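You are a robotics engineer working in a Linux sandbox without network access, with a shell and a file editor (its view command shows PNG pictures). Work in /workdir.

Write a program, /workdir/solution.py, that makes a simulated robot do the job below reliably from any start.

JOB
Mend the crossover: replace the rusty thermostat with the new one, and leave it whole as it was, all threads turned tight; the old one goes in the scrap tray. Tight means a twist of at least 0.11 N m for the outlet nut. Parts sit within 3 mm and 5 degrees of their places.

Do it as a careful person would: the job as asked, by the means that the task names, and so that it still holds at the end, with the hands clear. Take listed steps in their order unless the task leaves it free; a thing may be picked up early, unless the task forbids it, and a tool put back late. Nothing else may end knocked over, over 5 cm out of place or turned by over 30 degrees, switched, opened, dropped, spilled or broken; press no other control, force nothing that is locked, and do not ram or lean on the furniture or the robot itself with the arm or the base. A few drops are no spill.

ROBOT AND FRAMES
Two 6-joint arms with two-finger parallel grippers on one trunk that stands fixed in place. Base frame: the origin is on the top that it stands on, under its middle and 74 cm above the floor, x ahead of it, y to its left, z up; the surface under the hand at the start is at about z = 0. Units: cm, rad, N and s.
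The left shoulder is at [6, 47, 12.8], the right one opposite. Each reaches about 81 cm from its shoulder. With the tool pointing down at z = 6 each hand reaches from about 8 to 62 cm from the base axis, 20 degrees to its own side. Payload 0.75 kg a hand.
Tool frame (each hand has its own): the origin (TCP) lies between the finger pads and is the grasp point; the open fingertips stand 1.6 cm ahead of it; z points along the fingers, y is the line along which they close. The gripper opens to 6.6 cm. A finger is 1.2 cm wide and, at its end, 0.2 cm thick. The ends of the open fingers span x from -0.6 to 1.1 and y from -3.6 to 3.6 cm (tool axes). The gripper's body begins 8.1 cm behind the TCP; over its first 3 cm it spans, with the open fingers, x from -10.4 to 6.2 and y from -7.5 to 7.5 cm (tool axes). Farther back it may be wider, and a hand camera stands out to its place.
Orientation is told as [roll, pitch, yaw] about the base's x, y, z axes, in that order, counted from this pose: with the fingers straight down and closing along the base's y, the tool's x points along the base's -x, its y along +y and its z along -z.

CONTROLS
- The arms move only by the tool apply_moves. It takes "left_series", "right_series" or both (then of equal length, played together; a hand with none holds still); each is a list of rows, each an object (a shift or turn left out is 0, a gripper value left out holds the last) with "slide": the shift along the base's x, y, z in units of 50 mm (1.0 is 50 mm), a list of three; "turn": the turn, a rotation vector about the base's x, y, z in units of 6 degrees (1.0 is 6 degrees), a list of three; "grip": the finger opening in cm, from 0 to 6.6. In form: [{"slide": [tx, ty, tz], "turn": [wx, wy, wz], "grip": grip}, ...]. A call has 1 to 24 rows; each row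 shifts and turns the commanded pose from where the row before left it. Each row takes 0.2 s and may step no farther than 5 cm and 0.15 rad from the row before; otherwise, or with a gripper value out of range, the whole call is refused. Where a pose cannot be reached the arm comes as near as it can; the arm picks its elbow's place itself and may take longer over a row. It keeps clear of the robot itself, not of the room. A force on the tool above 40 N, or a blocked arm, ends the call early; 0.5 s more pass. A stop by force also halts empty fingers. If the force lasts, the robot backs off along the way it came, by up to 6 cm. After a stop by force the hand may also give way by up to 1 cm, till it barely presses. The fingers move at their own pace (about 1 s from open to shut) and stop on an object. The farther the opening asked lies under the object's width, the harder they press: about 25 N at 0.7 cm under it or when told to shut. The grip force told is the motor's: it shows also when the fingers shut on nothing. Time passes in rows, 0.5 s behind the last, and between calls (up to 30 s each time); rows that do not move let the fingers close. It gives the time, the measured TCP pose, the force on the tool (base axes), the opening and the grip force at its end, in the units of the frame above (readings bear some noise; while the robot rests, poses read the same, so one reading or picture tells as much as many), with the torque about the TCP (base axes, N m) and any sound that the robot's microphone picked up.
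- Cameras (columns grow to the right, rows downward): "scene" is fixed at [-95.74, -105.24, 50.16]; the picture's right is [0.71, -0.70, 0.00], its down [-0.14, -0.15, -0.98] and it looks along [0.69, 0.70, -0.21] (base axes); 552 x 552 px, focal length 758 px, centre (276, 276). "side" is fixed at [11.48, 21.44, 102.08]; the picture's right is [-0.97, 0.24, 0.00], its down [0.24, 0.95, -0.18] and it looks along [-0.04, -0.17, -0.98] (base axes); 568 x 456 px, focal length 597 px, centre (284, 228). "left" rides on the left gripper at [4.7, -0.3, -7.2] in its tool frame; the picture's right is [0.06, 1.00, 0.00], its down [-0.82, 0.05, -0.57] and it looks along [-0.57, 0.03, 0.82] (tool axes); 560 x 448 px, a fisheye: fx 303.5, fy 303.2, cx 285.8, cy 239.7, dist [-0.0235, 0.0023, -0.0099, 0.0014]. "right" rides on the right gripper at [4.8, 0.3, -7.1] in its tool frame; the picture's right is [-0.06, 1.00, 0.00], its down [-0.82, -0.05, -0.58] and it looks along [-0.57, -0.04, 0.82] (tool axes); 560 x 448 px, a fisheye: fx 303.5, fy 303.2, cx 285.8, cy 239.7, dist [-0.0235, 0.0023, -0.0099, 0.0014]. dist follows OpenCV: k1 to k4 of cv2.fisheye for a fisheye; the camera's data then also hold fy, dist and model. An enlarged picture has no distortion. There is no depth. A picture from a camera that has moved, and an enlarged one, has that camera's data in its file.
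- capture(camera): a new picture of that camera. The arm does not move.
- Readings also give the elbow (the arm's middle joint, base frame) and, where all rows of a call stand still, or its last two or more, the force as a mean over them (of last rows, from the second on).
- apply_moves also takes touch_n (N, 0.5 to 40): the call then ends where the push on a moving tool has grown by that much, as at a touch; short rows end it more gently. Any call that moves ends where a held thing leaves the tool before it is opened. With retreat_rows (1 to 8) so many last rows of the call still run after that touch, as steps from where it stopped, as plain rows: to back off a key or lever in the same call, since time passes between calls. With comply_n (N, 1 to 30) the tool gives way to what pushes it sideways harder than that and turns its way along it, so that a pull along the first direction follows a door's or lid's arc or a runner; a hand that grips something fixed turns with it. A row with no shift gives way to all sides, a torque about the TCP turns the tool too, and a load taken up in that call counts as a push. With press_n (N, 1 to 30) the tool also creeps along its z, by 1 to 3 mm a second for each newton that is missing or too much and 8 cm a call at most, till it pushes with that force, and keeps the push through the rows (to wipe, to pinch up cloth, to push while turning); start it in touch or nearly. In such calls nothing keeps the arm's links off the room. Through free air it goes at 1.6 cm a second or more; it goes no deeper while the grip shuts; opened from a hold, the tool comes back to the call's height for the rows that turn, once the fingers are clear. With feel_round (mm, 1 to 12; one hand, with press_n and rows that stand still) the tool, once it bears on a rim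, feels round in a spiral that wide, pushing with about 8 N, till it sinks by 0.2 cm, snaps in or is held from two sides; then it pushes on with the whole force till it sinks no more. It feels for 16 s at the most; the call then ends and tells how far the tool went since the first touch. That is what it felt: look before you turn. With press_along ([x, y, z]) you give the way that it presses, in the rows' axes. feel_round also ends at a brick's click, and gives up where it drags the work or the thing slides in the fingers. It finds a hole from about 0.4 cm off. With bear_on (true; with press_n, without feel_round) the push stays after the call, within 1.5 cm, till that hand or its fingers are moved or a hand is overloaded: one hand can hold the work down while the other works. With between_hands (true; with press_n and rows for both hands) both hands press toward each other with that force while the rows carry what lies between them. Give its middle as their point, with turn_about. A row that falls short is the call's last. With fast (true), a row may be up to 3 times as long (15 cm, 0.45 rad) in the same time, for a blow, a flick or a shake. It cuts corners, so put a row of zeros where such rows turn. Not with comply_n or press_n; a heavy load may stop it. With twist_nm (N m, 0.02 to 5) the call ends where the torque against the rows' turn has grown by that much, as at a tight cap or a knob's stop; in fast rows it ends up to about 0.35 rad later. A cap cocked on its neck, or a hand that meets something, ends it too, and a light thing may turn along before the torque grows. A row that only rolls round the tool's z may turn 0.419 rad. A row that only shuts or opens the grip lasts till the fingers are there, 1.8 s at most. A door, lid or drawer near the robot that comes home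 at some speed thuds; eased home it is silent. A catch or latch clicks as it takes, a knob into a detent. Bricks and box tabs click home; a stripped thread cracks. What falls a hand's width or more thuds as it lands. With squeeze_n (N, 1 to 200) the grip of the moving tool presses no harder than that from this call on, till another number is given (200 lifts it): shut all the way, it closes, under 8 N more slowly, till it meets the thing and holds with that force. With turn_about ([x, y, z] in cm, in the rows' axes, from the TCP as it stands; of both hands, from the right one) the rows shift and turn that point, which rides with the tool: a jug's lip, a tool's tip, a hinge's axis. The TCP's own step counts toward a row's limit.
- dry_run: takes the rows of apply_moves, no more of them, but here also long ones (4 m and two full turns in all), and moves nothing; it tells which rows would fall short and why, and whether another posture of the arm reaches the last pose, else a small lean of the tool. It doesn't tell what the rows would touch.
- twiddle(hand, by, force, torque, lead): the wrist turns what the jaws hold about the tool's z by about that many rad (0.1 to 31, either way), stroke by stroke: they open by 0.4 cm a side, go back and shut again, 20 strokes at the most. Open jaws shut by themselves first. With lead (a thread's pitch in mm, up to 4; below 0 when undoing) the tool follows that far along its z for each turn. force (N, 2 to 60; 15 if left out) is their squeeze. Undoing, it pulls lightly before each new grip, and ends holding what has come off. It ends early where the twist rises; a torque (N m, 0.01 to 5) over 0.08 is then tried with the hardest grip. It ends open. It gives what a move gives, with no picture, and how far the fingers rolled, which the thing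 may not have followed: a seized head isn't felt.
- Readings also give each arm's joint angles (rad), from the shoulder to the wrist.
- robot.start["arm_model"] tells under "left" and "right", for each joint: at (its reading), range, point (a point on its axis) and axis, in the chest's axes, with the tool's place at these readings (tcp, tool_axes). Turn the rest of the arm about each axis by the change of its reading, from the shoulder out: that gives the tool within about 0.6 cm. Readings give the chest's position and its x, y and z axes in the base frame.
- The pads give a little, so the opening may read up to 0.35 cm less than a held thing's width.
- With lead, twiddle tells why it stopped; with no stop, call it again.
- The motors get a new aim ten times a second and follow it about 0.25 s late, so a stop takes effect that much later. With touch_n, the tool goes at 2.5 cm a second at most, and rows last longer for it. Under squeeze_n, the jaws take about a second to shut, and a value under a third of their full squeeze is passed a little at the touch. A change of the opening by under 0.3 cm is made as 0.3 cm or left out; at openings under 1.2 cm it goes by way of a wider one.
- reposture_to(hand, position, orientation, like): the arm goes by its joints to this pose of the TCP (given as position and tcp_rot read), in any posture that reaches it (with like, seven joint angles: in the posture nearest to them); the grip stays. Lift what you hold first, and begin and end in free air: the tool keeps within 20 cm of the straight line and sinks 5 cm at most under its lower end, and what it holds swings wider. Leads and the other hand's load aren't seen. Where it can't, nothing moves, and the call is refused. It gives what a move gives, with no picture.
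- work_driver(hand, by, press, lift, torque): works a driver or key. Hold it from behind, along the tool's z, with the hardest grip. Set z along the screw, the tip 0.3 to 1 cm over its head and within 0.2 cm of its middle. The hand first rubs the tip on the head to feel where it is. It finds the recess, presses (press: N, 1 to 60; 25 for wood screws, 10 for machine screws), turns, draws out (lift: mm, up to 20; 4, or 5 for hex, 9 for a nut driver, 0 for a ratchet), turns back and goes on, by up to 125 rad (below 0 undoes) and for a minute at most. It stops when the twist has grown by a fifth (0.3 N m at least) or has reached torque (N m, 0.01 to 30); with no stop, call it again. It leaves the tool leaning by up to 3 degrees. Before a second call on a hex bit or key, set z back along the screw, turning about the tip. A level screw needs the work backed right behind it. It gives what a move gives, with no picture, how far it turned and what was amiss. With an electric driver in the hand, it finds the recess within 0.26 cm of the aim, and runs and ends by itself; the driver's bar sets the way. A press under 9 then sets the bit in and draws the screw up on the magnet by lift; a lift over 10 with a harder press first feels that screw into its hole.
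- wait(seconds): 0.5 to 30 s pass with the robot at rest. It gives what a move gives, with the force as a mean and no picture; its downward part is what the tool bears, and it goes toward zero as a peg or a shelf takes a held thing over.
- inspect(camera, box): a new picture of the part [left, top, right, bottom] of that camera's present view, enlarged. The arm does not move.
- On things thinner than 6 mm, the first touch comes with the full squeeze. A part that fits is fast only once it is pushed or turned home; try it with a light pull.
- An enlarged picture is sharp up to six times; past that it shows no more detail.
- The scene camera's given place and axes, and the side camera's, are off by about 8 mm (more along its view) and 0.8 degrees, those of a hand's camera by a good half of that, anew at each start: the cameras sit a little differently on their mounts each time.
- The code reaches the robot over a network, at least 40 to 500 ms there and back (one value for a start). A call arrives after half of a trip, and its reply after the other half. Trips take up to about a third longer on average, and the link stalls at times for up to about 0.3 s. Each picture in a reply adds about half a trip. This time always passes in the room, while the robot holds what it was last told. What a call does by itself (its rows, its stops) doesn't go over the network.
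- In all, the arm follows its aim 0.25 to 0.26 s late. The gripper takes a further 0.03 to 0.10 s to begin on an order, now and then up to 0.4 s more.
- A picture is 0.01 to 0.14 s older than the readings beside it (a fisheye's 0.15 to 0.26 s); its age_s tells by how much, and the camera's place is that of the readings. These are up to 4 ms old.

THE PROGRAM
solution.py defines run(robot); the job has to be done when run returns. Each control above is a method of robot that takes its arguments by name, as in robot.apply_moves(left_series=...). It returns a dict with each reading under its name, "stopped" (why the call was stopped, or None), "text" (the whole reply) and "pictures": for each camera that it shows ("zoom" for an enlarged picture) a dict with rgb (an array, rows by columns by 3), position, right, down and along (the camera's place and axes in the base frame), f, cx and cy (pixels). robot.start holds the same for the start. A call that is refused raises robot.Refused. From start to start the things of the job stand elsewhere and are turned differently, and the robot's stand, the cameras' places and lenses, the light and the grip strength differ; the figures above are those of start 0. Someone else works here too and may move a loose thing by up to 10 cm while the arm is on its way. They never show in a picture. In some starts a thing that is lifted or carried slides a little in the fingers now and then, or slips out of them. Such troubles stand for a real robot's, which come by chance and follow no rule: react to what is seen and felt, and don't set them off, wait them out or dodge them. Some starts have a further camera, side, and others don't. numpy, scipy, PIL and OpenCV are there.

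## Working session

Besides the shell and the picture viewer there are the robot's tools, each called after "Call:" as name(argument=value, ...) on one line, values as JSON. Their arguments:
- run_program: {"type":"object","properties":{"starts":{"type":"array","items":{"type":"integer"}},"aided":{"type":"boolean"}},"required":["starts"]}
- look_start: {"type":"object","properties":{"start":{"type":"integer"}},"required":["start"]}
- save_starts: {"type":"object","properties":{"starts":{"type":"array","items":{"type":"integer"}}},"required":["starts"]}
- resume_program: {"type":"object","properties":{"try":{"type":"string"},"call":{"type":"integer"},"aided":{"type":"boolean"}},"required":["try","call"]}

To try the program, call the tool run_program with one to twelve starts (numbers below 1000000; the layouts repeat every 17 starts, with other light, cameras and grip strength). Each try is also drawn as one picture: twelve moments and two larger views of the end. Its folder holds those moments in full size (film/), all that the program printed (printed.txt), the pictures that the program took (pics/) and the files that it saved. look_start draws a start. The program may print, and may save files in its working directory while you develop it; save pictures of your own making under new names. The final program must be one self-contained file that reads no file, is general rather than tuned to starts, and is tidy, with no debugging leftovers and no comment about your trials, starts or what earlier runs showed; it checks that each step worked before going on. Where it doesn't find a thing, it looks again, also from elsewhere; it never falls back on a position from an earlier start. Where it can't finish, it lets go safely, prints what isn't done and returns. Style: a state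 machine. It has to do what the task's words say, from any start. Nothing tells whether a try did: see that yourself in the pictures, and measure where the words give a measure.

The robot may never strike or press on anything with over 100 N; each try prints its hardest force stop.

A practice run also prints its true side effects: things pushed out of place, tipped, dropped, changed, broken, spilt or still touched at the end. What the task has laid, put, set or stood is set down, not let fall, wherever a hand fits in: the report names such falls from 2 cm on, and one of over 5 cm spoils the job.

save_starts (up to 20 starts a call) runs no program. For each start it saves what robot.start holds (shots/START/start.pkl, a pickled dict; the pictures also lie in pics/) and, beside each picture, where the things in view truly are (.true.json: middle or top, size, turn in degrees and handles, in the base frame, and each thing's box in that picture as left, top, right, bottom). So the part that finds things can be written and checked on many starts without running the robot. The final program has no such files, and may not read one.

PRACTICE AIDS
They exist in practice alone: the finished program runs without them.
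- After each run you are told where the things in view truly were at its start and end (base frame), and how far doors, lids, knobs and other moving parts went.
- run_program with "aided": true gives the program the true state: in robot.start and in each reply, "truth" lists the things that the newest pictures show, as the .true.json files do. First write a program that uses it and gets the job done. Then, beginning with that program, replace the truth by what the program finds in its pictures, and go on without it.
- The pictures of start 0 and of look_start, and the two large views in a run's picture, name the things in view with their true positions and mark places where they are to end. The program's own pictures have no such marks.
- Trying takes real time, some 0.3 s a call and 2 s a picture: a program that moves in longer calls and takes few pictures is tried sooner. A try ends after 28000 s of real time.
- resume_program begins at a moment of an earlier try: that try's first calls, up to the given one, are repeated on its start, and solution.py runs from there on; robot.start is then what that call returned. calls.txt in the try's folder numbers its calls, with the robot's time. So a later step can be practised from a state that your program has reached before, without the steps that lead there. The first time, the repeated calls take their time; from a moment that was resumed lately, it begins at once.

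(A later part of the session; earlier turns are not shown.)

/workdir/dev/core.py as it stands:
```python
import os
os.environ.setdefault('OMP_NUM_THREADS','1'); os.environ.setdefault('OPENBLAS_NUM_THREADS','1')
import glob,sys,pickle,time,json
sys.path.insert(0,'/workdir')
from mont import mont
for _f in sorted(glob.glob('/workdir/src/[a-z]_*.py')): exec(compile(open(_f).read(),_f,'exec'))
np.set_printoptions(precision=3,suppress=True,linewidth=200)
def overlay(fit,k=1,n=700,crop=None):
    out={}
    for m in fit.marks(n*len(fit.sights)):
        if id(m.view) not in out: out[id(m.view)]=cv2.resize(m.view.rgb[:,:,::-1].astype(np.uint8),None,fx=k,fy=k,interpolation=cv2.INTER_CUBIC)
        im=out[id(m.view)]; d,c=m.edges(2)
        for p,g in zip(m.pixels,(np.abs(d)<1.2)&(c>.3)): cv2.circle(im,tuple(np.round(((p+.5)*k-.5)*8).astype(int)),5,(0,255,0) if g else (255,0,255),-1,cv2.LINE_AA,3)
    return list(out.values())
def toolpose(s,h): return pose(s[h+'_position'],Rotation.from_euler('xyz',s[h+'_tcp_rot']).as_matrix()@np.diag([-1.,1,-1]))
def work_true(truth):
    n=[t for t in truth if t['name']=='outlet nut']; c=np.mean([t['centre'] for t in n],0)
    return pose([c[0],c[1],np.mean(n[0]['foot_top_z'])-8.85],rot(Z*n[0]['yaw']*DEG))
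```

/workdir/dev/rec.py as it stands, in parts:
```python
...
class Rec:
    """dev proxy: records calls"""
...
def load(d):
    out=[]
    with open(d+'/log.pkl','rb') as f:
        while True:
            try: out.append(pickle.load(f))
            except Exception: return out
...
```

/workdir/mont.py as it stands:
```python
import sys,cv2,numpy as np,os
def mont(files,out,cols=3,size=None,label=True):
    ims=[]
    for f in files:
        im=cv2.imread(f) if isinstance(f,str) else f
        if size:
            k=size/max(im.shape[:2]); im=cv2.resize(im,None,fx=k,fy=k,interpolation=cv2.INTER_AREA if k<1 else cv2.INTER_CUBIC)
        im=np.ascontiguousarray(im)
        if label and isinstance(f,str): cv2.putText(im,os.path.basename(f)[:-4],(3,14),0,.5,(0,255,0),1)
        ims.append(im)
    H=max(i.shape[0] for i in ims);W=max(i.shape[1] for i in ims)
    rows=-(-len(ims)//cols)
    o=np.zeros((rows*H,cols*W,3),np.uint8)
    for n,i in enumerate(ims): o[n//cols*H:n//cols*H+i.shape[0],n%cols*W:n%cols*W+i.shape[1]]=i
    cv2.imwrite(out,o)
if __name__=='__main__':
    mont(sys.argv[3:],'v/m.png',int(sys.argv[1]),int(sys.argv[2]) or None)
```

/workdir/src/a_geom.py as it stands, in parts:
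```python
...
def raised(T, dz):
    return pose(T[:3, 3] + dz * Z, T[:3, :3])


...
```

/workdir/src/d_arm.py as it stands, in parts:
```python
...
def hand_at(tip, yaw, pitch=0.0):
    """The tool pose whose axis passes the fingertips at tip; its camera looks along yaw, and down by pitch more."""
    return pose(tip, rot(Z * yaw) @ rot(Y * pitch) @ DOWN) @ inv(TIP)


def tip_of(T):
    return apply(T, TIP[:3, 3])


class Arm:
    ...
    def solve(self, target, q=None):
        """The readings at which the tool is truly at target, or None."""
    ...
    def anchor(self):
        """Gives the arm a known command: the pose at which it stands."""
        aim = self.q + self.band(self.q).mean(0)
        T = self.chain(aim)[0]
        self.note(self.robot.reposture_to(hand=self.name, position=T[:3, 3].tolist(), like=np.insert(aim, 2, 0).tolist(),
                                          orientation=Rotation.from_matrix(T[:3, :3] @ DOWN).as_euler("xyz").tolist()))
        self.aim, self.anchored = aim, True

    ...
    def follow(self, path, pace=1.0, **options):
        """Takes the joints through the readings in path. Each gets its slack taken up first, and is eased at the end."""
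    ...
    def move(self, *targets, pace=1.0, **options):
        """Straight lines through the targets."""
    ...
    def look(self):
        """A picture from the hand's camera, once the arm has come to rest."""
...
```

View /workdir/v/m.png

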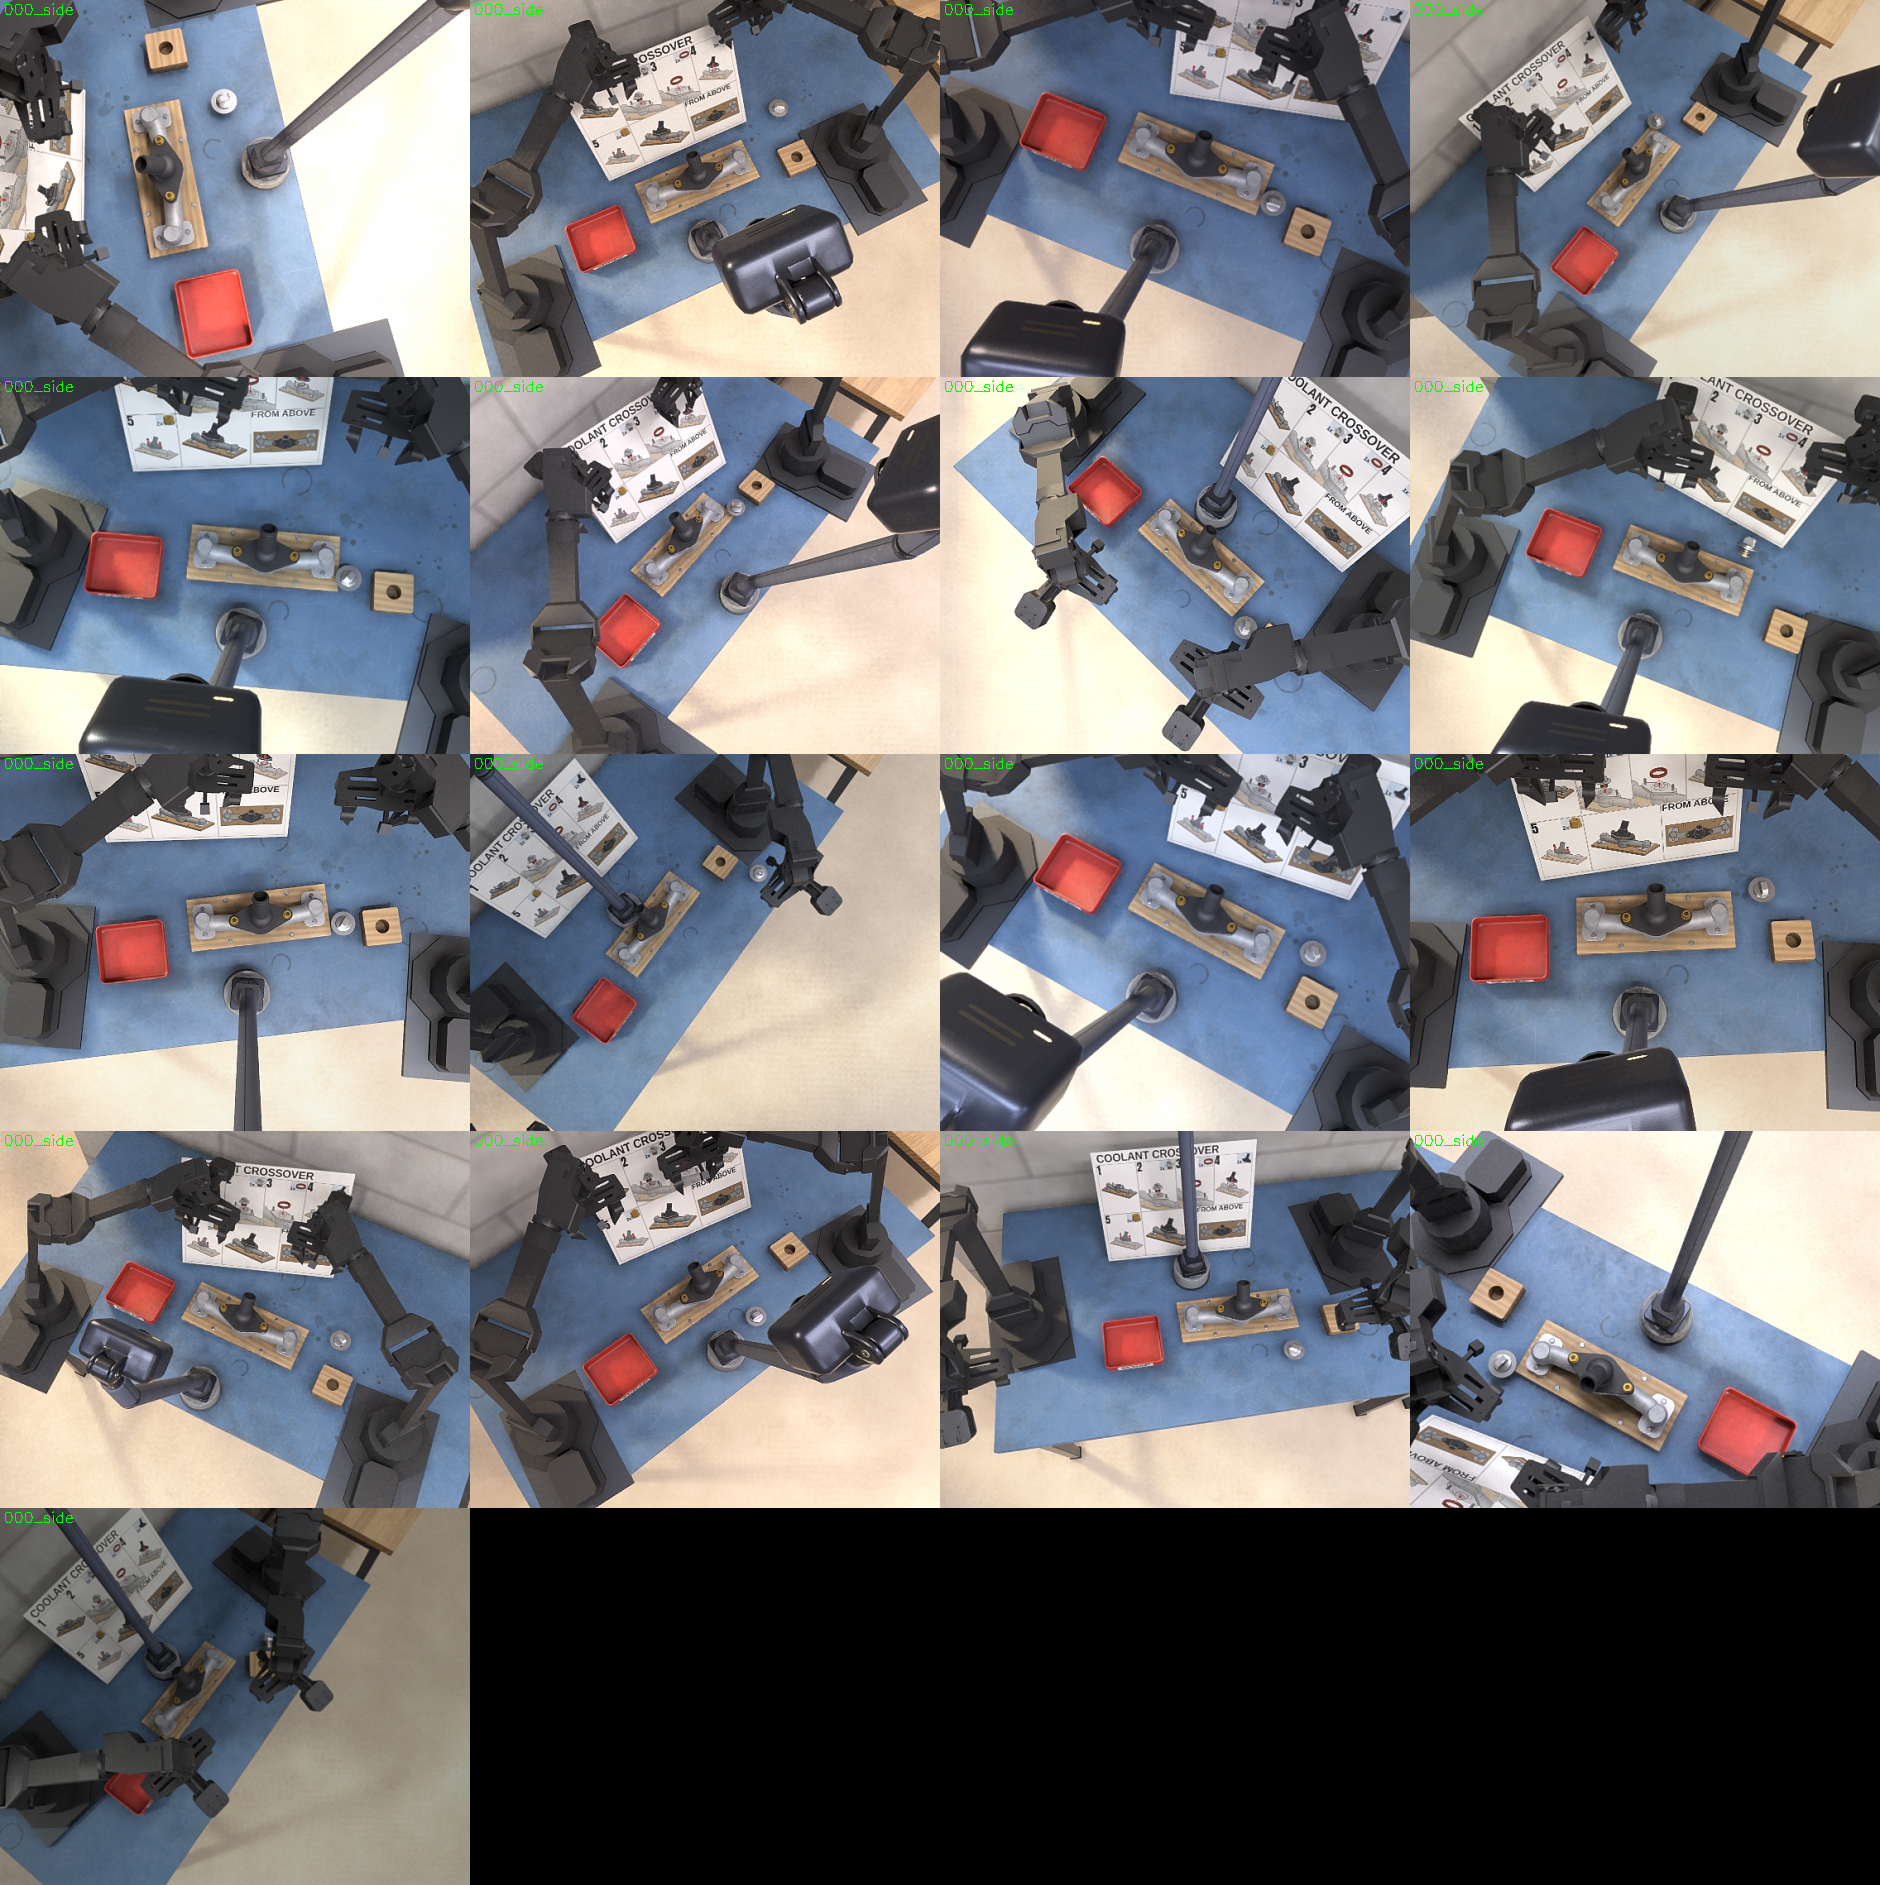

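```bash
cd /workdir && cat > dev/t10.py <<'E'
import sys; sys.path.insert(0,'/workdir/dev')
from core import *
class R: start=pickle.load(open('/workdir/shots/0/start.pkl','rb'))
a=Arm(R,'left'); print(a.limits.T, a.pivots)
for pitch in (0,):
  for r in (10,13,16,20,25,30,40,45,50,53,56,59,62):
    ok=[z for z in range(0,45) if a.solve(hand_at((6+r*.3,47-r*.954,z),0)) is not None]
    print(r,(min(ok),max(ok)) if ok else None)
for tip,yaw,p in [((22,30,28),-90,15),((22,30,28),-90,0),((22,30,28),-90,-10),((22,26,30),-90,20),((22,12,28),80,15),((22,12,28),80,25),((32,26,28),-180,20),((32,26,28),-160,10),((12,22,28),0,20),((12,22,28),-20,15),((22,36,22),-60,0)]:
    print(tip,yaw,p,a.solve(hand_at(tip,yaw*DEG,p*DEG)))
E
python3 dev/t10.py; grep -n -i "short" runs/019_start9/dev.txt | head -5 | cut -c1-400; tail -30 runs/019_start9/dev.txt | cut -c1-250
```

```text
[[-3.054 -1.815  0.035 -3.054 -1.833 -3.054]
 [ 3.054  1.222  3.107  3.054  2.199  3.054]] [[ 6.005 46.999  8.   ]
 [ 6.005 46.999 12.8  ]
 [14.754 35.979 39.96 ]
 [27.012 20.527 43.27 ]
 [33.141 12.807 44.92 ]
 [33.041 12.947 34.45 ]]
10 (0, 34)
13 (0, 36)
16 (0, 37)
20 (0, 38)
25 (0, 38)
30 (0, 38)
40 (0, 34)
45 (0, 31)
50 (0, 25)
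53 (0, 20)
56 (0, 13)
59 (0, 4)
62 None
(22, 30, 28) -90 15 [ 0.955 -0.255  1.642 -0.163  1.966 -0.664]
(22, 30, 28) -90 0 [ 0.816 -0.389  1.733 -0.     1.798 -0.756]
(22, 30, 28) -90 -10 [ 0.692 -0.473  1.808  0.135  1.695 -0.855]
(22, 26, 30) -90 20 [ 1.058 -0.083  1.416 -0.197  2.108 -0.589]
(22, 12, 28) 80 15 [ 1.049 -0.045  1.422  0.167  1.562  2.46 ]
(22, 12, 28) 80 25 [ 0.977 -0.141  1.571  0.304  1.396  2.367]
(32, 26, 28) -180 20 [ 0.846 -0.246  1.652 -0.26   1.501 -2.309]
(32, 26, 28) -160 10 [ 0.782 -0.122  1.494 -0.16   1.693 -2.037]
(12, 22, 28) 0 20 [ 1.079 -0.237  1.643  0.324  1.889  1.157]
(12, 22, 28) -20 15 [ 1.175 -0.207  1.595  0.205  1.927  0.88 ]
(22, 36, 22) -60 0 [ 0.602 -0.546  2.049 -0.     1.64  -0.445]
8:[25 61s] 2 0 0 left hand would fall short: row 15, 16, 17, 18, 19, 20, 21, 22, 23 (row 15: the arm would meet the robot's body; short by 0.6 cm and 0.0 rad; no clear posture reaches the
9:[25 61s] 2 0 8 left hand would fall short: row 17, 18, 19, 20, 21, 22, 23 (row 17: the arm would meet the robot's body; short by 0.7 cm and 0.0 rad; no clear posture reaches the last po
11:[25 61s] 2 -90 0 left hand would fall short: row 13, 14, 15, 16, 17, 18, 19, 20, 21, 22, 23 (row 13: the arm would meet the robot's body; short by 1.1 cm and 0.0 rad; no clear posture rea
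12:[25 61s] 2 -90 8 left hand would fall short: row 20, 21, 22, 23 (row 20: the arm would meet the robot's body; short by 1.0 cm and 0.0 rad; no clear posture reaches the last pose from here
14:[25 61s] 2 -135 0 left hand would fall short: row 14, 15, 16, 17, 18, 19, 20, 21, 22, 23 (row 14: the arm would meet the robot's body; short by 1.1 cm and 0.0 rad; no clear posture reaches
[8 16s] fix True innov [-0.53 -0.07 -0.03 -2.19  0.8  -0.26] res [ 0.    0.   -0.02 -0.    0.01  0.01] tip [13.43 -2.06 21.02] axis [-0.5 -2.4]
[10 20s] fix True innov [ 0.04  0.09 -0.17 -0.25 -0.17  0.02] res [-0.    0.01  0.   -0.08 -0.01  0.  ] tip [ 5.73 -0.19 17.92] axis [ 0.4 -0.2]
[13 29s] fix True innov [ 0.54  0.63  0.31  1.08 -1.73 -1.81] res [-0.01  0.01 -0.01  0.   -0.    0.  ] tip [-13.42   2.48  21.49] axis [1.7 0.9]
[15 32s] fix True innov [ 0.01  0.06 -0.06  0.03 -0.15  0.1 ] res [-0.   -0.01 -0.    0.01 -0.03  0.02] tip [-5.94  1.05 18.12] axis [-0.1  0.1]
[25 61s] KEEP mast
[25 61s] 2 0 0 left hand would fall short: row 15, 16, 17, 18, 19, 20, 21, 22, 23 (row 15: the arm would meet the robot's body; short by 0.6 cm and 0.0 rad; no clear posture reaches the
[25 61s] 2 0 8 left hand would fall short: row 17, 18, 19, 20, 21, 22, 23 (row 17: the arm would meet the robot's body; short by 0.7 cm and 0.0 rad; no clear posture reaches the last po
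[25 61s] 2 0 14 every row is in reach
[25 61s] 2 -90 0 left hand would fall short: row 13, 14, 15, 16, 17, 18, 19, 20, 21, 22, 23 (row 13: the arm would meet the robot's body; short by 1.1 cm and 0.0 rad; no clear posture rea
[25 61s] 2 -90 8 left hand would fall short: row 20, 21, 22, 23 (row 20: the arm would meet the robot's body; short by 1.0 cm and 0.0 rad; no clear posture reaches the last pose from here
[25 61s] 2 -90 14 every row is in reach
[25 61s] 2 -135 0 left hand would fall short: row 14, 15, 16, 17, 18, 19, 20, 21, 22, 23 (row 14: the arm would meet the robot's body; short by 1.1 cm and 0.0 rad; no clear posture reaches
[25 61s] 2 -135 8 left hand would fall short: row 14, 15, 16, 17, 18, 19, 20, 21, 22, 23 (row 14: the arm would meet the robot's body; short by 1.1 cm and 0.0 rad; no clear posture reaches
[25 61s] 2 -135 14 every row is in reach
[25 61s] 2 -180 0 left hand would fall short: row 11, 12, 13, 14, 15, 16, 17, 18, 19, 20, 21, 22, 23 (row 11: the arm would meet the robot's body; short by 0.6 cm and 0.0 rad; no clear pos
[25 61s] 2 -180 8 left hand would fall short: row 17, 18, 19, 20, 21, 22, 23 (row 17: the arm would meet the robot's body; short by 0.6 cm and 0.0 rad; no clear posture reaches the last po
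[25 61s] 2 -180 14 every row is in reach
[25 61s] 9 0 0 left hand would fall short: row 18, 19, 20, 21, 22, 23 (row 18: the arm would meet the robot's body; short by 1.3 cm and 0.0 rad; no clear posture reaches the last pose f
[25 61s] 9 0 8 left hand would fall short: row 22, 23 (row 22: the arm would meet the robot's body; short by 1.0 cm and 0.0 rad; no clear posture reaches the last pose from here; it doe
[25 61s] 9 0 14 every row is in reach
[25 61s] 9 -90 0 left hand would fall short: row 16, 17, 18, 19, 20, 21, 22, 23 (row 16: the arm would meet the robot's body; short by 1.0 cm and 0.0 rad; no clear posture reaches the las
[25 61s] 9 -90 8 left hand would fall short: row 22, 23 (row 22: the arm would meet the robot's body; short by 0.6 cm and 0.0 rad; no clear posture reaches the last pose from here; it doe
[25 61s] 9 -90 14 every row is in reach
[25 61s] 9 -135 0 left hand would fall short: row 17, 18, 19, 20, 21, 22, 23 (row 17: the arm would meet the robot's body; short by 0.4 cm and 0.0 rad; no clear posture reaches the last po
[25 61s] 9 -135 8 left hand would fall short: row 16, 17, 18, 19, 20, 21, 22, 23 (row 16: the arm would meet the robot's body; short by 0.8 cm and 0.0 rad; no clear posture reaches the las
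[25 61s] 9 -135 14 every row is in reach
[25 61s] 9 -180 0 left hand would fall short: row 13, 14, 15, 16, 17, 18, 19, 20, 21, 22, 23 (row 13: the arm would meet the robot's body; short by 0.4 cm and 0.0 rad; no clear posture rea
[25 61s] 9 -180 8 left hand would fall short: row 22, 23 (row 22: the arm would meet the robot's body; short by 1.0 cm and 0.0 rad; no clear posture reaches the last pose from here; it doe
[25 61s] 9 -180 14 every row is in reach
[25 61s] {'stopped': None, 'text': 'every row is in reach', 'every row is in reach': '', 'truth': [{'name': 'new thermostat', 'centre': [20.8, 36.2, 2.2], 'size': [5.4, 5.4, 4.8], 'yaw': -159.0, 'tilt': 0, 'foot_top_z': [-0.2, 4.6]}, {'name': 'water 
```

```bash
cd /workdir && cat > solution.py <<'E'
import sys; sys.path.insert(0,'/workdir/dev')
from exp import *
def run(robot):
    robot=Rec(robot); arms=[Arm(robot,h) for h in ('left','right')]
    def go(a,x,y,z,yaw,p):
        q=a.solve(hand_at((x,y*a.side,z),yaw*a.side*DEG,p*DEG)); a.follow([q])
    for a in arms:
        a.anchor(); a.move(raised(a.pose,max(0,28-tip_of(a.pose)[2]))); go(a,24,30,28,-90,5); a.look()
    for a in arms:
        go(a,32,26,28,-170,15); a.look(); go(a,14,22,28,-10,15); a.look(); go(a,22,36,22,-60,0); a.look()
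E
```

```text
(no output)
```

Call:
run_program(starts=[0,1,2,3,4,5,6,7,8], aided=true)

```text
start 0: the program ran to its end; ended at 46 s after 20 calls; force stops 0; side effects: none; picture: runs/023_start0/film.png
truly, at the start (base frame, cm): new thermostat middle [5.1, -14.9, 2.4], turned 15.0 degrees; water outlet middle [20.5, -2.5, 11.3], turned -92.0 degrees; outlet nut middle [20.1, 3.1, 8.8], turned -92.0 degrees; outlet nut middle [19.7, -8.1, 8.8], turned -92.0 degrees; scrap top [17.5, 26.6, 0.4], turned -92.0 degrees; thermostat leaflet middle [47.2, -6.9, 13.2], turned -102.0 degrees; scrap tray middle [17.5, 26.6, 1.7], turned -92.0 degrees; thermostat holder middle [14.4, -29.3, 1.6], turned -92.0 degrees
truly, at the end (base frame, cm): new thermostat middle [5.1, -14.9, 2.4], turned 15.0 degrees; water outlet middle [20.5, -2.5, 11.3], turned -92.0 degrees; outlet nut middle [20.1, 3.1, 8.8], turned -92.0 degrees; outlet nut middle [19.7, -8.1, 8.8], turned -92.0 degrees; scrap top [17.5, 26.6, 0.4], turned -92.0 degrees; thermostat holder middle [14.4, -29.3, 1.6], turned -92.0 degrees; scrap tray middle [17.5, 26.6, 1.7], turned -92.0 degrees; thermostat leaflet middle [47.2, -6.9, 13.2], turned -102.0 degrees

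start 1: the program crashed; ended at 1 s after 1 calls; force stops 0; side effects: none; picture: runs/023_start1/film.png
truly, at the start (base frame, cm): new thermostat middle [25.1, -34.3, 1.6], turned 67.0 degrees; water outlet middle [15.8, -4.6, 10.6], turned -92.0 degrees; outlet nut middle [15.4, 1.0, 8.1], turned -92.0 degrees; outlet nut middle [15.1, -10.2, 8.1], turned -92.0 degrees; scrap top [12.6, 24.5, -0.4], turned -92.0 degrees; thermostat leaflet middle [36.1, -4.0, 12.5], turned -91.0 degrees; thermostat holder middle [10.0, -31.4, 0.8], turned -92.0 degrees; scrap tray middle [12.6, 24.5, 0.9], turned -92.0 degrees
truly, at the end (base frame, cm): new thermostat middle [25.1, -34.3, 1.6], turned 67.0 degrees; water outlet middle [15.8, -4.6, 10.6], turned -92.0 degrees; outlet nut middle [15.4, 1.0, 8.1], turned -92.0 degrees; outlet nut middle [15.1, -10.2, 8.1], turned -92.0 degrees; scrap top [12.6, 24.5, -0.4], turned -92.0 degrees; thermostat leaflet middle [36.1, -4.0, 12.5], turned -91.0 degrees; thermostat holder middle [10.0, -31.4, 0.8], turned -92.0 degrees; scrap tray middle [12.6, 24.5, 0.9], turned -92.0 degrees
Traceback (most recent call last):
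  File "solution.py", line 8, in run
    a.anchor(); a.move(raised(a.pose,max(0,28-tip_of(a.pose)[2]))); go(a,24,30,28,-90,5); a.look()
                ~~~~~~^^^^^^^^^^^^^^^^^^^^^^^^^^^^^^^^^^^^^^^^^^^^
  File "/workdir/src/d_arm.py", line 215, in move
    raise Trouble("a pose is out of the %s arm's reach" % self.name)
core.Trouble: a pose is out of the left arm's reach

start 2: the program ran to its end; ended at 45 s after 20 calls; force stops 0; side effects: none; picture: runs/023_start2/film.png
truly, at the start (base frame, cm): new thermostat middle [18.8, -18.9, 2.4], turned 95.0 degrees; water outlet middle [20.2, -0.5, 11.3], turned -88.0 degrees; outlet nut middle [19.4, 5.0, 8.8], turned -88.0 degrees; outlet nut middle [19.9, -6.2, 8.8], turned -88.0 degrees; scrap top [15.1, 28.3, 0.4], turned -88.0 degrees; thermostat leaflet middle [47.6, -6.6, 13.2], turned -75.0 degrees; thermostat holder middle [16.2, -27.7, 1.6], turned -88.0 degrees; scrap tray middle [15.1, 28.3, 1.7], turned -88.0 degrees
truly, at the end (base frame, cm): new thermostat middle [18.8, -18.9, 2.4], turned 95.0 degrees; water outlet middle [20.2, -0.5, 11.3], turned -88.0 degrees; outlet nut middle [19.4, 5.0, 8.8], turned -88.0 degrees; outlet nut middle [19.9, -6.2, 8.8], turned -88.0 degrees; scrap top [15.1, 28.3, 0.4], turned -88.0 degrees; thermostat holder middle [16.2, -27.7, 1.6], turned -88.0 degrees; scrap tray middle [15.1, 28.3, 1.7], turned -88.0 degrees; thermostat leaflet middle [47.6, -6.6, 13.2], turned -75.0 degrees

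start 3: the program ran to its end; ended at 38 s after 20 calls; force stops 0; side effects: none; picture: runs/023_start3/film.png
truly, at the start (base frame, cm): new thermostat middle [21.1, -22.0, 1.6], turned 154.0 degrees; water outlet middle [17.1, -3.9, 10.6], turned -94.0 degrees; outlet nut middle [16.9, 1.7, 8.1], turned -94.0 degrees; outlet nut middle [16.1, -9.5, 8.1], turned -94.0 degrees; scrap top [15.1, 25.3, -0.4], turned -94.0 degrees; thermostat leaflet middle [45.3, -5.4, 12.5], turned -101.0 degrees; scrap tray middle [15.1, 25.3, 0.9], turned -94.0 degrees; thermostat holder middle [10.1, -30.5, 0.8], turned -94.0 degrees
truly, at the end (base frame, cm): new thermostat middle [21.1, -22.0, 1.6], turned 154.0 degrees; water outlet middle [17.1, -3.9, 10.6], turned -94.0 degrees; outlet nut middle [16.9, 1.7, 8.1], turned -94.0 degrees; outlet nut middle [16.1, -9.5, 8.1], turned -94.0 degrees; scrap top [15.1, 25.3, -0.4], turned -94.0 degrees; thermostat holder middle [10.1, -30.5, 0.8], turned -94.0 degrees; scrap tray middle [15.1, 25.3, 0.9], turned -94.0 degrees; thermostat leaflet middle [45.3, -5.4, 12.5], turned -101.0 degrees

start 4: the program ran to its end; ended at 38 s after 20 calls; force stops 0; side effects: none; picture: runs/023_start4/film.png
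truly, at the start (base frame, cm): new thermostat middle [17.9, -17.6, 1.6], turned -25.0 degrees; water outlet middle [16.5, 0.4, 10.5], turned -76.0 degrees; outlet nut middle [14.7, 5.7, 8.0], turned -76.0 degrees; outlet nut middle [17.3, -5.2, 8.0], turned -76.0 degrees; scrap top [5.8, 27.6, -0.4], turned -76.0 degrees; thermostat leaflet middle [43.0, 17.8, 12.4], turned -69.0 degrees; thermostat holder middle [17.9, -27.0, 0.8], turned -76.0 degrees; scrap tray middle [5.8, 27.6, 0.9], turned -76.0 degrees
truly, at the end (base frame, cm): new thermostat middle [17.9, -17.6, 1.6], turned -25.0 degrees; water outlet middle [16.5, 0.4, 10.5], turned -76.0 degrees; outlet nut middle [14.7, 5.7, 8.0], turned -76.0 degrees; outlet nut middle [17.3, -5.2, 8.0], turned -76.0 degrees; scrap top [5.8, 27.6, -0.4], turned -76.0 degrees; thermostat holder middle [17.9, -27.0, 0.8], turned -76.0 degrees; scrap tray middle [5.8, 27.6, 0.9], turned -76.0 degrees; thermostat leaflet middle [43.0, 17.8, 12.4], turned -69.0 degrees

start 5: the program crashed; ended at 1 s after 1 calls; force stops 0; side effects: none; picture: runs/023_start5/film.png
truly, at the start (base frame, cm): new thermostat middle [13.9, -21.6, 1.5], turned -154.0 degrees; water outlet middle [20.7, -4.7, 10.4], turned -97.0 degrees; outlet nut middle [20.8, 0.9, 7.9], turned -97.0 degrees; outlet nut middle [19.4, -10.2, 7.9], turned -97.0 degrees; scrap top [20.2, 24.6, -0.5], turned -97.0 degrees; thermostat leaflet middle [40.3, -17.1, 12.3], turned -107.0 degrees; thermostat holder middle [12.3, -30.9, 0.7], turned -97.0 degrees; scrap tray middle [20.2, 24.6, 0.8], turned -97.0 degrees
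truly, at the end (base frame, cm): new thermostat middle [13.9, -21.6, 1.5], turned -154.0 degrees; water outlet middle [20.7, -4.7, 10.4], turned -97.0 degrees; outlet nut middle [20.8, 0.9, 7.9], turned -97.0 degrees; outlet nut middle [19.4, -10.2, 7.9], turned -97.0 degrees; scrap top [20.2, 24.6, -0.5], turned -97.0 degrees; thermostat leaflet middle [40.3, -17.1, 12.3], turned -107.0 degrees; thermostat holder middle [12.3, -30.9, 0.7], turned -97.0 degrees; scrap tray middle [20.2, 24.6, 0.8], turned -97.0 degrees
Traceback (most recent call last):
  File "solution.py", line 8, in run
    a.anchor(); a.move(raised(a.pose,max(0,28-tip_of(a.pose)[2]))); go(a,24,30,28,-90,5); a.look()
                ~~~~~~^^^^^^^^^^^^^^^^^^^^^^^^^^^^^^^^^^^^^^^^^^^^
  File "/workdir/src/d_arm.py", line 215, in move
    raise Trouble("a pose is out of the %s arm's reach" % self.name)
core.Trouble: a pose is out of the left arm's reach

start 6: the program crashed; ended at 9 s after 5 calls; force stops 0; side effects: none; picture: runs/023_start6/film.png
truly, at the start (base frame, cm): new thermostat middle [20.0, 23.8, 1.7], turned -155.0 degrees; water outlet middle [12.7, 4.5, 10.6], turned 85.0 degrees; outlet nut middle [12.8, -1.2, 8.1], turned 85.0 degrees; outlet nut middle [13.7, 10.0, 8.1], turned 85.0 degrees; scrap top [14.3, -24.8, -0.3], turned 85.0 degrees; thermostat holder middle [20.0, 30.9, 0.9], turned 85.0 degrees; scrap tray middle [14.3, -24.8, 1.0], turned 85.0 degrees
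truly, at the end (base frame, cm): new thermostat middle [20.0, 23.8, 1.7], turned -155.0 degrees; water outlet middle [12.7, 4.5, 10.6], turned 85.0 degrees; outlet nut middle [12.8, -1.2, 8.1], turned 85.0 degrees; outlet nut middle [13.7, 10.0, 8.1], turned 85.0 degrees; scrap top [14.3, -24.8, -0.3], turned 85.0 degrees; thermostat holder middle [20.0, 30.9, 0.9], turned 85.0 degrees; scrap tray middle [14.3, -24.8, 1.0], turned 85.0 degrees
Traceback (most recent call last):
  File "solution.py", line 8, in run
    a.anchor(); a.move(raised(a.pose,max(0,28-tip_of(a.pose)[2]))); go(a,24,30,28,-90,5); a.look()
                ~~~~~~^^^^^^^^^^^^^^^^^^^^^^^^^^^^^^^^^^^^^^^^^^^^
  File "/workdir/src/d_arm.py", line 215, in move
    raise Trouble("a pose is out of the %s arm's reach" % self.name)
core.Trouble: a pose is out of the right arm's reach

start 7: the program crashed; ended at 1 s after 1 calls; force stops 0; side effects: none; picture: runs/023_start7/film.png
truly, at the start (base frame, cm): new thermostat middle [27.7, -18.8, 1.6], turned 71.0 degrees; water outlet middle [17.9, -5.3, 10.7], turned -95.0 degrees; outlet nut middle [17.8, 0.3, 8.2], turned -95.0 degrees; outlet nut middle [16.9, -10.8, 8.2], turned -95.0 degrees; scrap top [16.3, 24.0, -0.3], turned -95.0 degrees; thermostat leaflet middle [45.0, -9.4, 12.6], turned -104.0 degrees; scrap tray middle [16.3, 24.0, 1.0], turned -95.0 degrees; thermostat holder middle [10.7, -31.8, 0.9], turned -95.0 degrees
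truly, at the end (base frame, cm): new thermostat middle [27.7, -18.8, 1.6], turned 71.0 degrees; water outlet middle [17.9, -5.3, 10.7], turned -95.0 degrees; outlet nut middle [17.8, 0.3, 8.2], turned -95.0 degrees; outlet nut middle [16.9, -10.8, 8.2], turned -95.0 degrees; scrap top [16.3, 24.0, -0.3], turned -95.0 degrees; thermostat leaflet middle [45.0, -9.4, 12.6], turned -104.0 degrees; scrap tray middle [16.3, 24.0, 1.0], turned -95.0 degrees; thermostat holder middle [10.7, -31.8, 0.9], turned -95.0 degrees
Traceback (most recent call last):
  File "solution.py", line 8, in run
    a.anchor(); a.move(raised(a.pose,max(0,28-tip_of(a.pose)[2]))); go(a,24,30,28,-90,5); a.look()
                ~~~~~~^^^^^^^^^^^^^^^^^^^^^^^^^^^^^^^^^^^^^^^^^^^^
  File "/workdir/src/d_arm.py", line 215, in move
    raise Trouble("a pose is out of the %s arm's reach" % self.name)
core.Trouble: a pose is out of the left arm's reach

start 8: the program ran to its end; ended at 43 s after 20 calls; force stops 0; side effects: none; picture: runs/023_start8/film.png
truly, at the start (base frame, cm): new thermostat middle [17.3, -20.3, 1.8], turned 155.0 degrees; water outlet middle [16.9, -1.4, 10.8], turned -79.0 degrees; outlet nut middle [15.2, 4.0, 8.3], turned -79.0 degrees; outlet nut middle [17.4, -7.0, 8.3], turned -79.0 degrees; scrap top [7.1, 26.2, -0.2], turned -79.0 degrees; thermostat leaflet middle [44.0, 15.4, 12.7], turned -83.0 degrees; thermostat holder middle [17.3, -28.8, 1.0], turned -79.0 degrees; scrap tray middle [7.1, 26.2, 1.1], turned -79.0 degrees
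truly, at the end (base frame, cm): new thermostat middle [17.3, -20.3, 1.8], turned 155.0 degrees; water outlet middle [16.9, -1.4, 10.8], turned -79.0 degrees; outlet nut middle [15.2, 4.0, 8.3], turned -79.0 degrees; outlet nut middle [17.4, -7.0, 8.3], turned -79.0 degrees; scrap top [7.1, 26.2, -0.2], turned -79.0 degrees; thermostat holder middle [17.3, -28.8, 1.0], turned -79.0 degrees; scrap tray middle [7.1, 26.2, 1.1], turned -79.0 degrees; thermostat leaflet middle [44.0, 15.4, 12.7], turned -83.0 degrees
```

```bash
cd /workdir && sed -i 's/a.move(raised(a.pose,max(0,28-tip_of(a.pose)\[2\]))); //' solution.py && ls runs/023_start2/pics | head -30 && python3 mont.py 4 480 runs/023_start2/pics/*_left.png runs/023_start2/pics/*_right.png
```

```text
000_left.json
000_left.png
000_right.json
000_right.png
000_scene.json
000_scene.png
000_side.json
000_side.png
005_left.json
005_left.png
010_right.json
010_right.png
012_left.json
012_left.png
016_left.json
016_left.png
018_left.json
018_left.png
021_right.json
021_right.png
024_right.json
024_right.png
026_right.json
026_right.png
```

View /workdir/v/m.png

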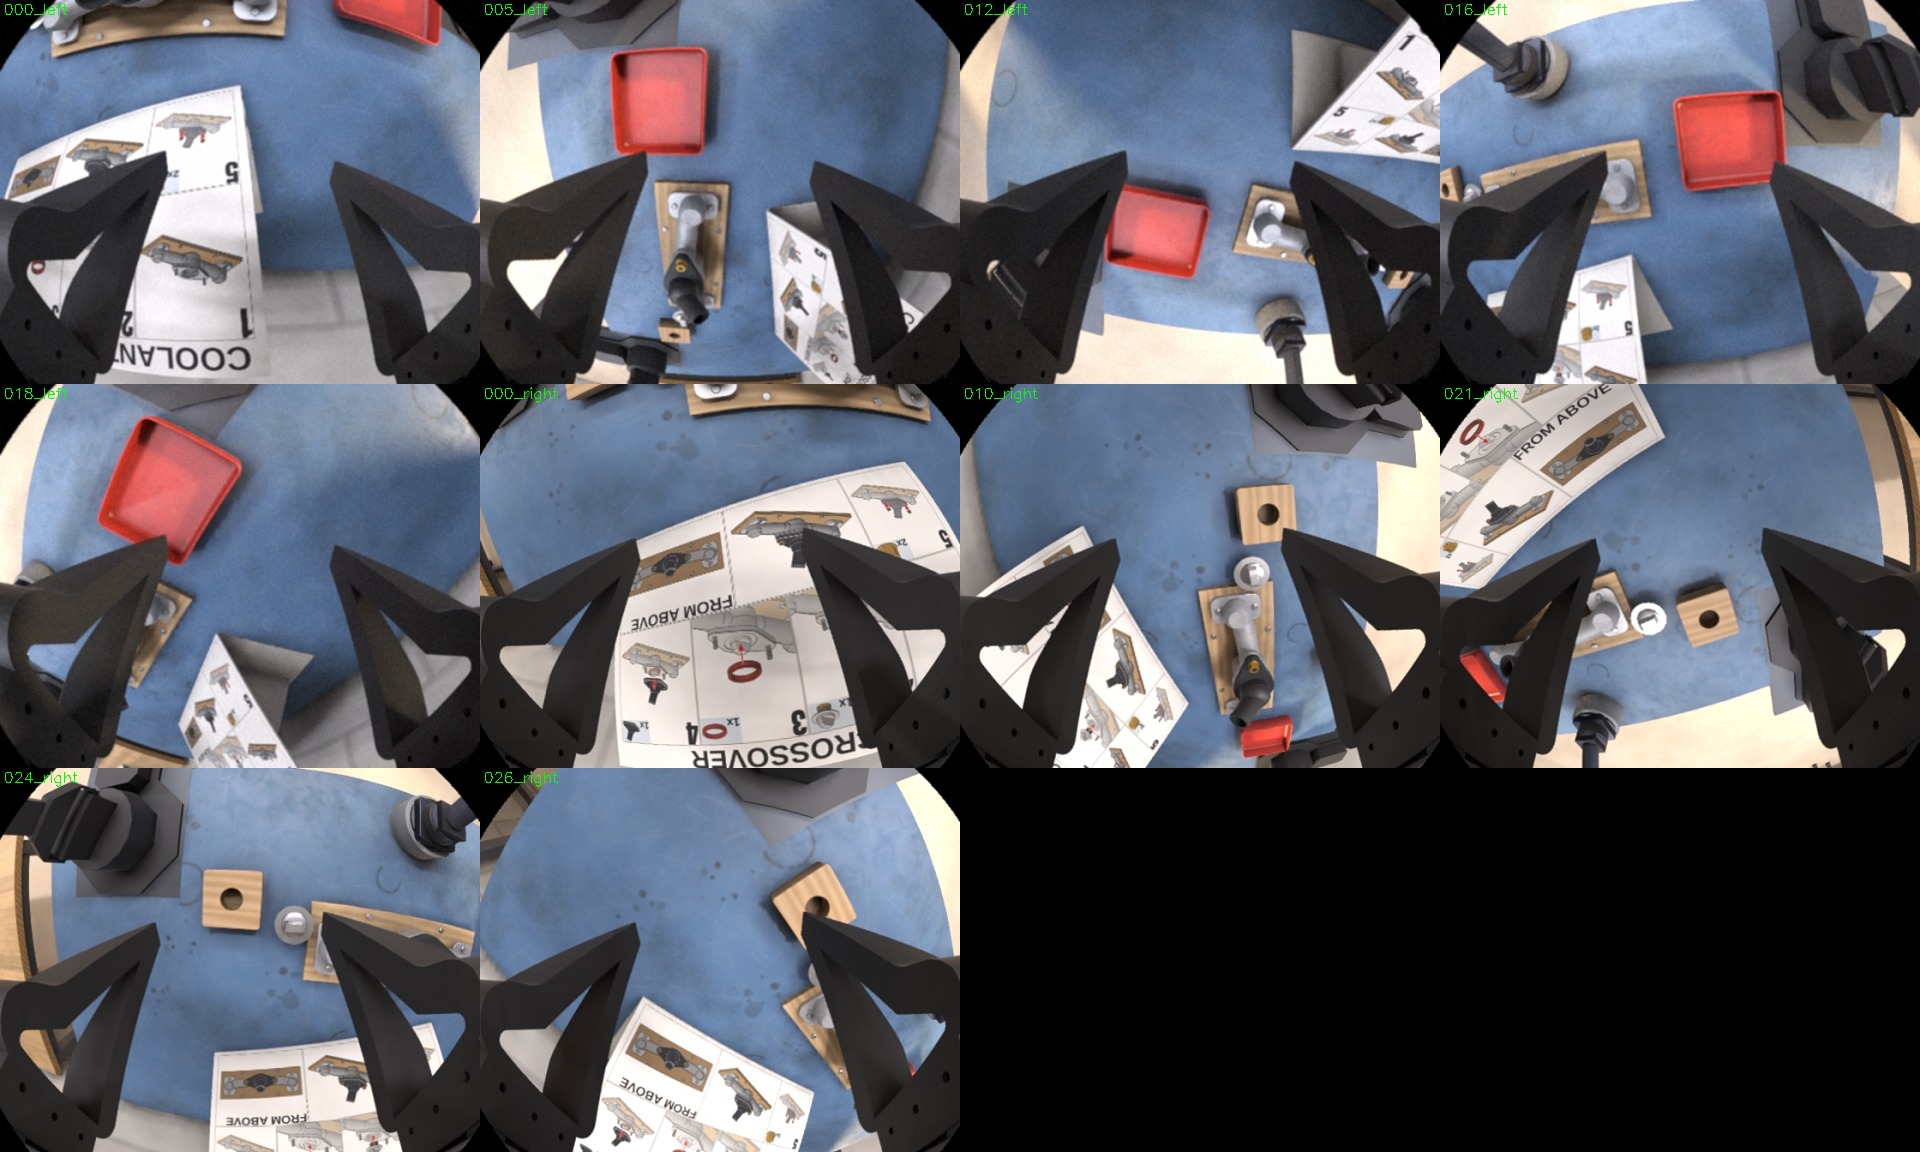

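```bash
cd /workdir && cat > solution.py <<'E'
import sys; sys.path.insert(0,'/workdir/dev')
from exp import *
def run(robot):
    robot=Rec(robot); arms=[Arm(robot,h) for h in ('left','right')]
    def go(a,x,y,z,yaw,p):
        q=a.solve(hand_at((x,y*a.side,z),yaw*a.side*DEG,p*DEG)); a.follow([q]); a.look()
    for a in arms:
        a.anchor(); go(a,24,30,28,-160,10)
    for a in arms:
        go(a,17,9,27,0,15); go(a,22,24,28,-90,10)
E
```

```text
(no output)
```

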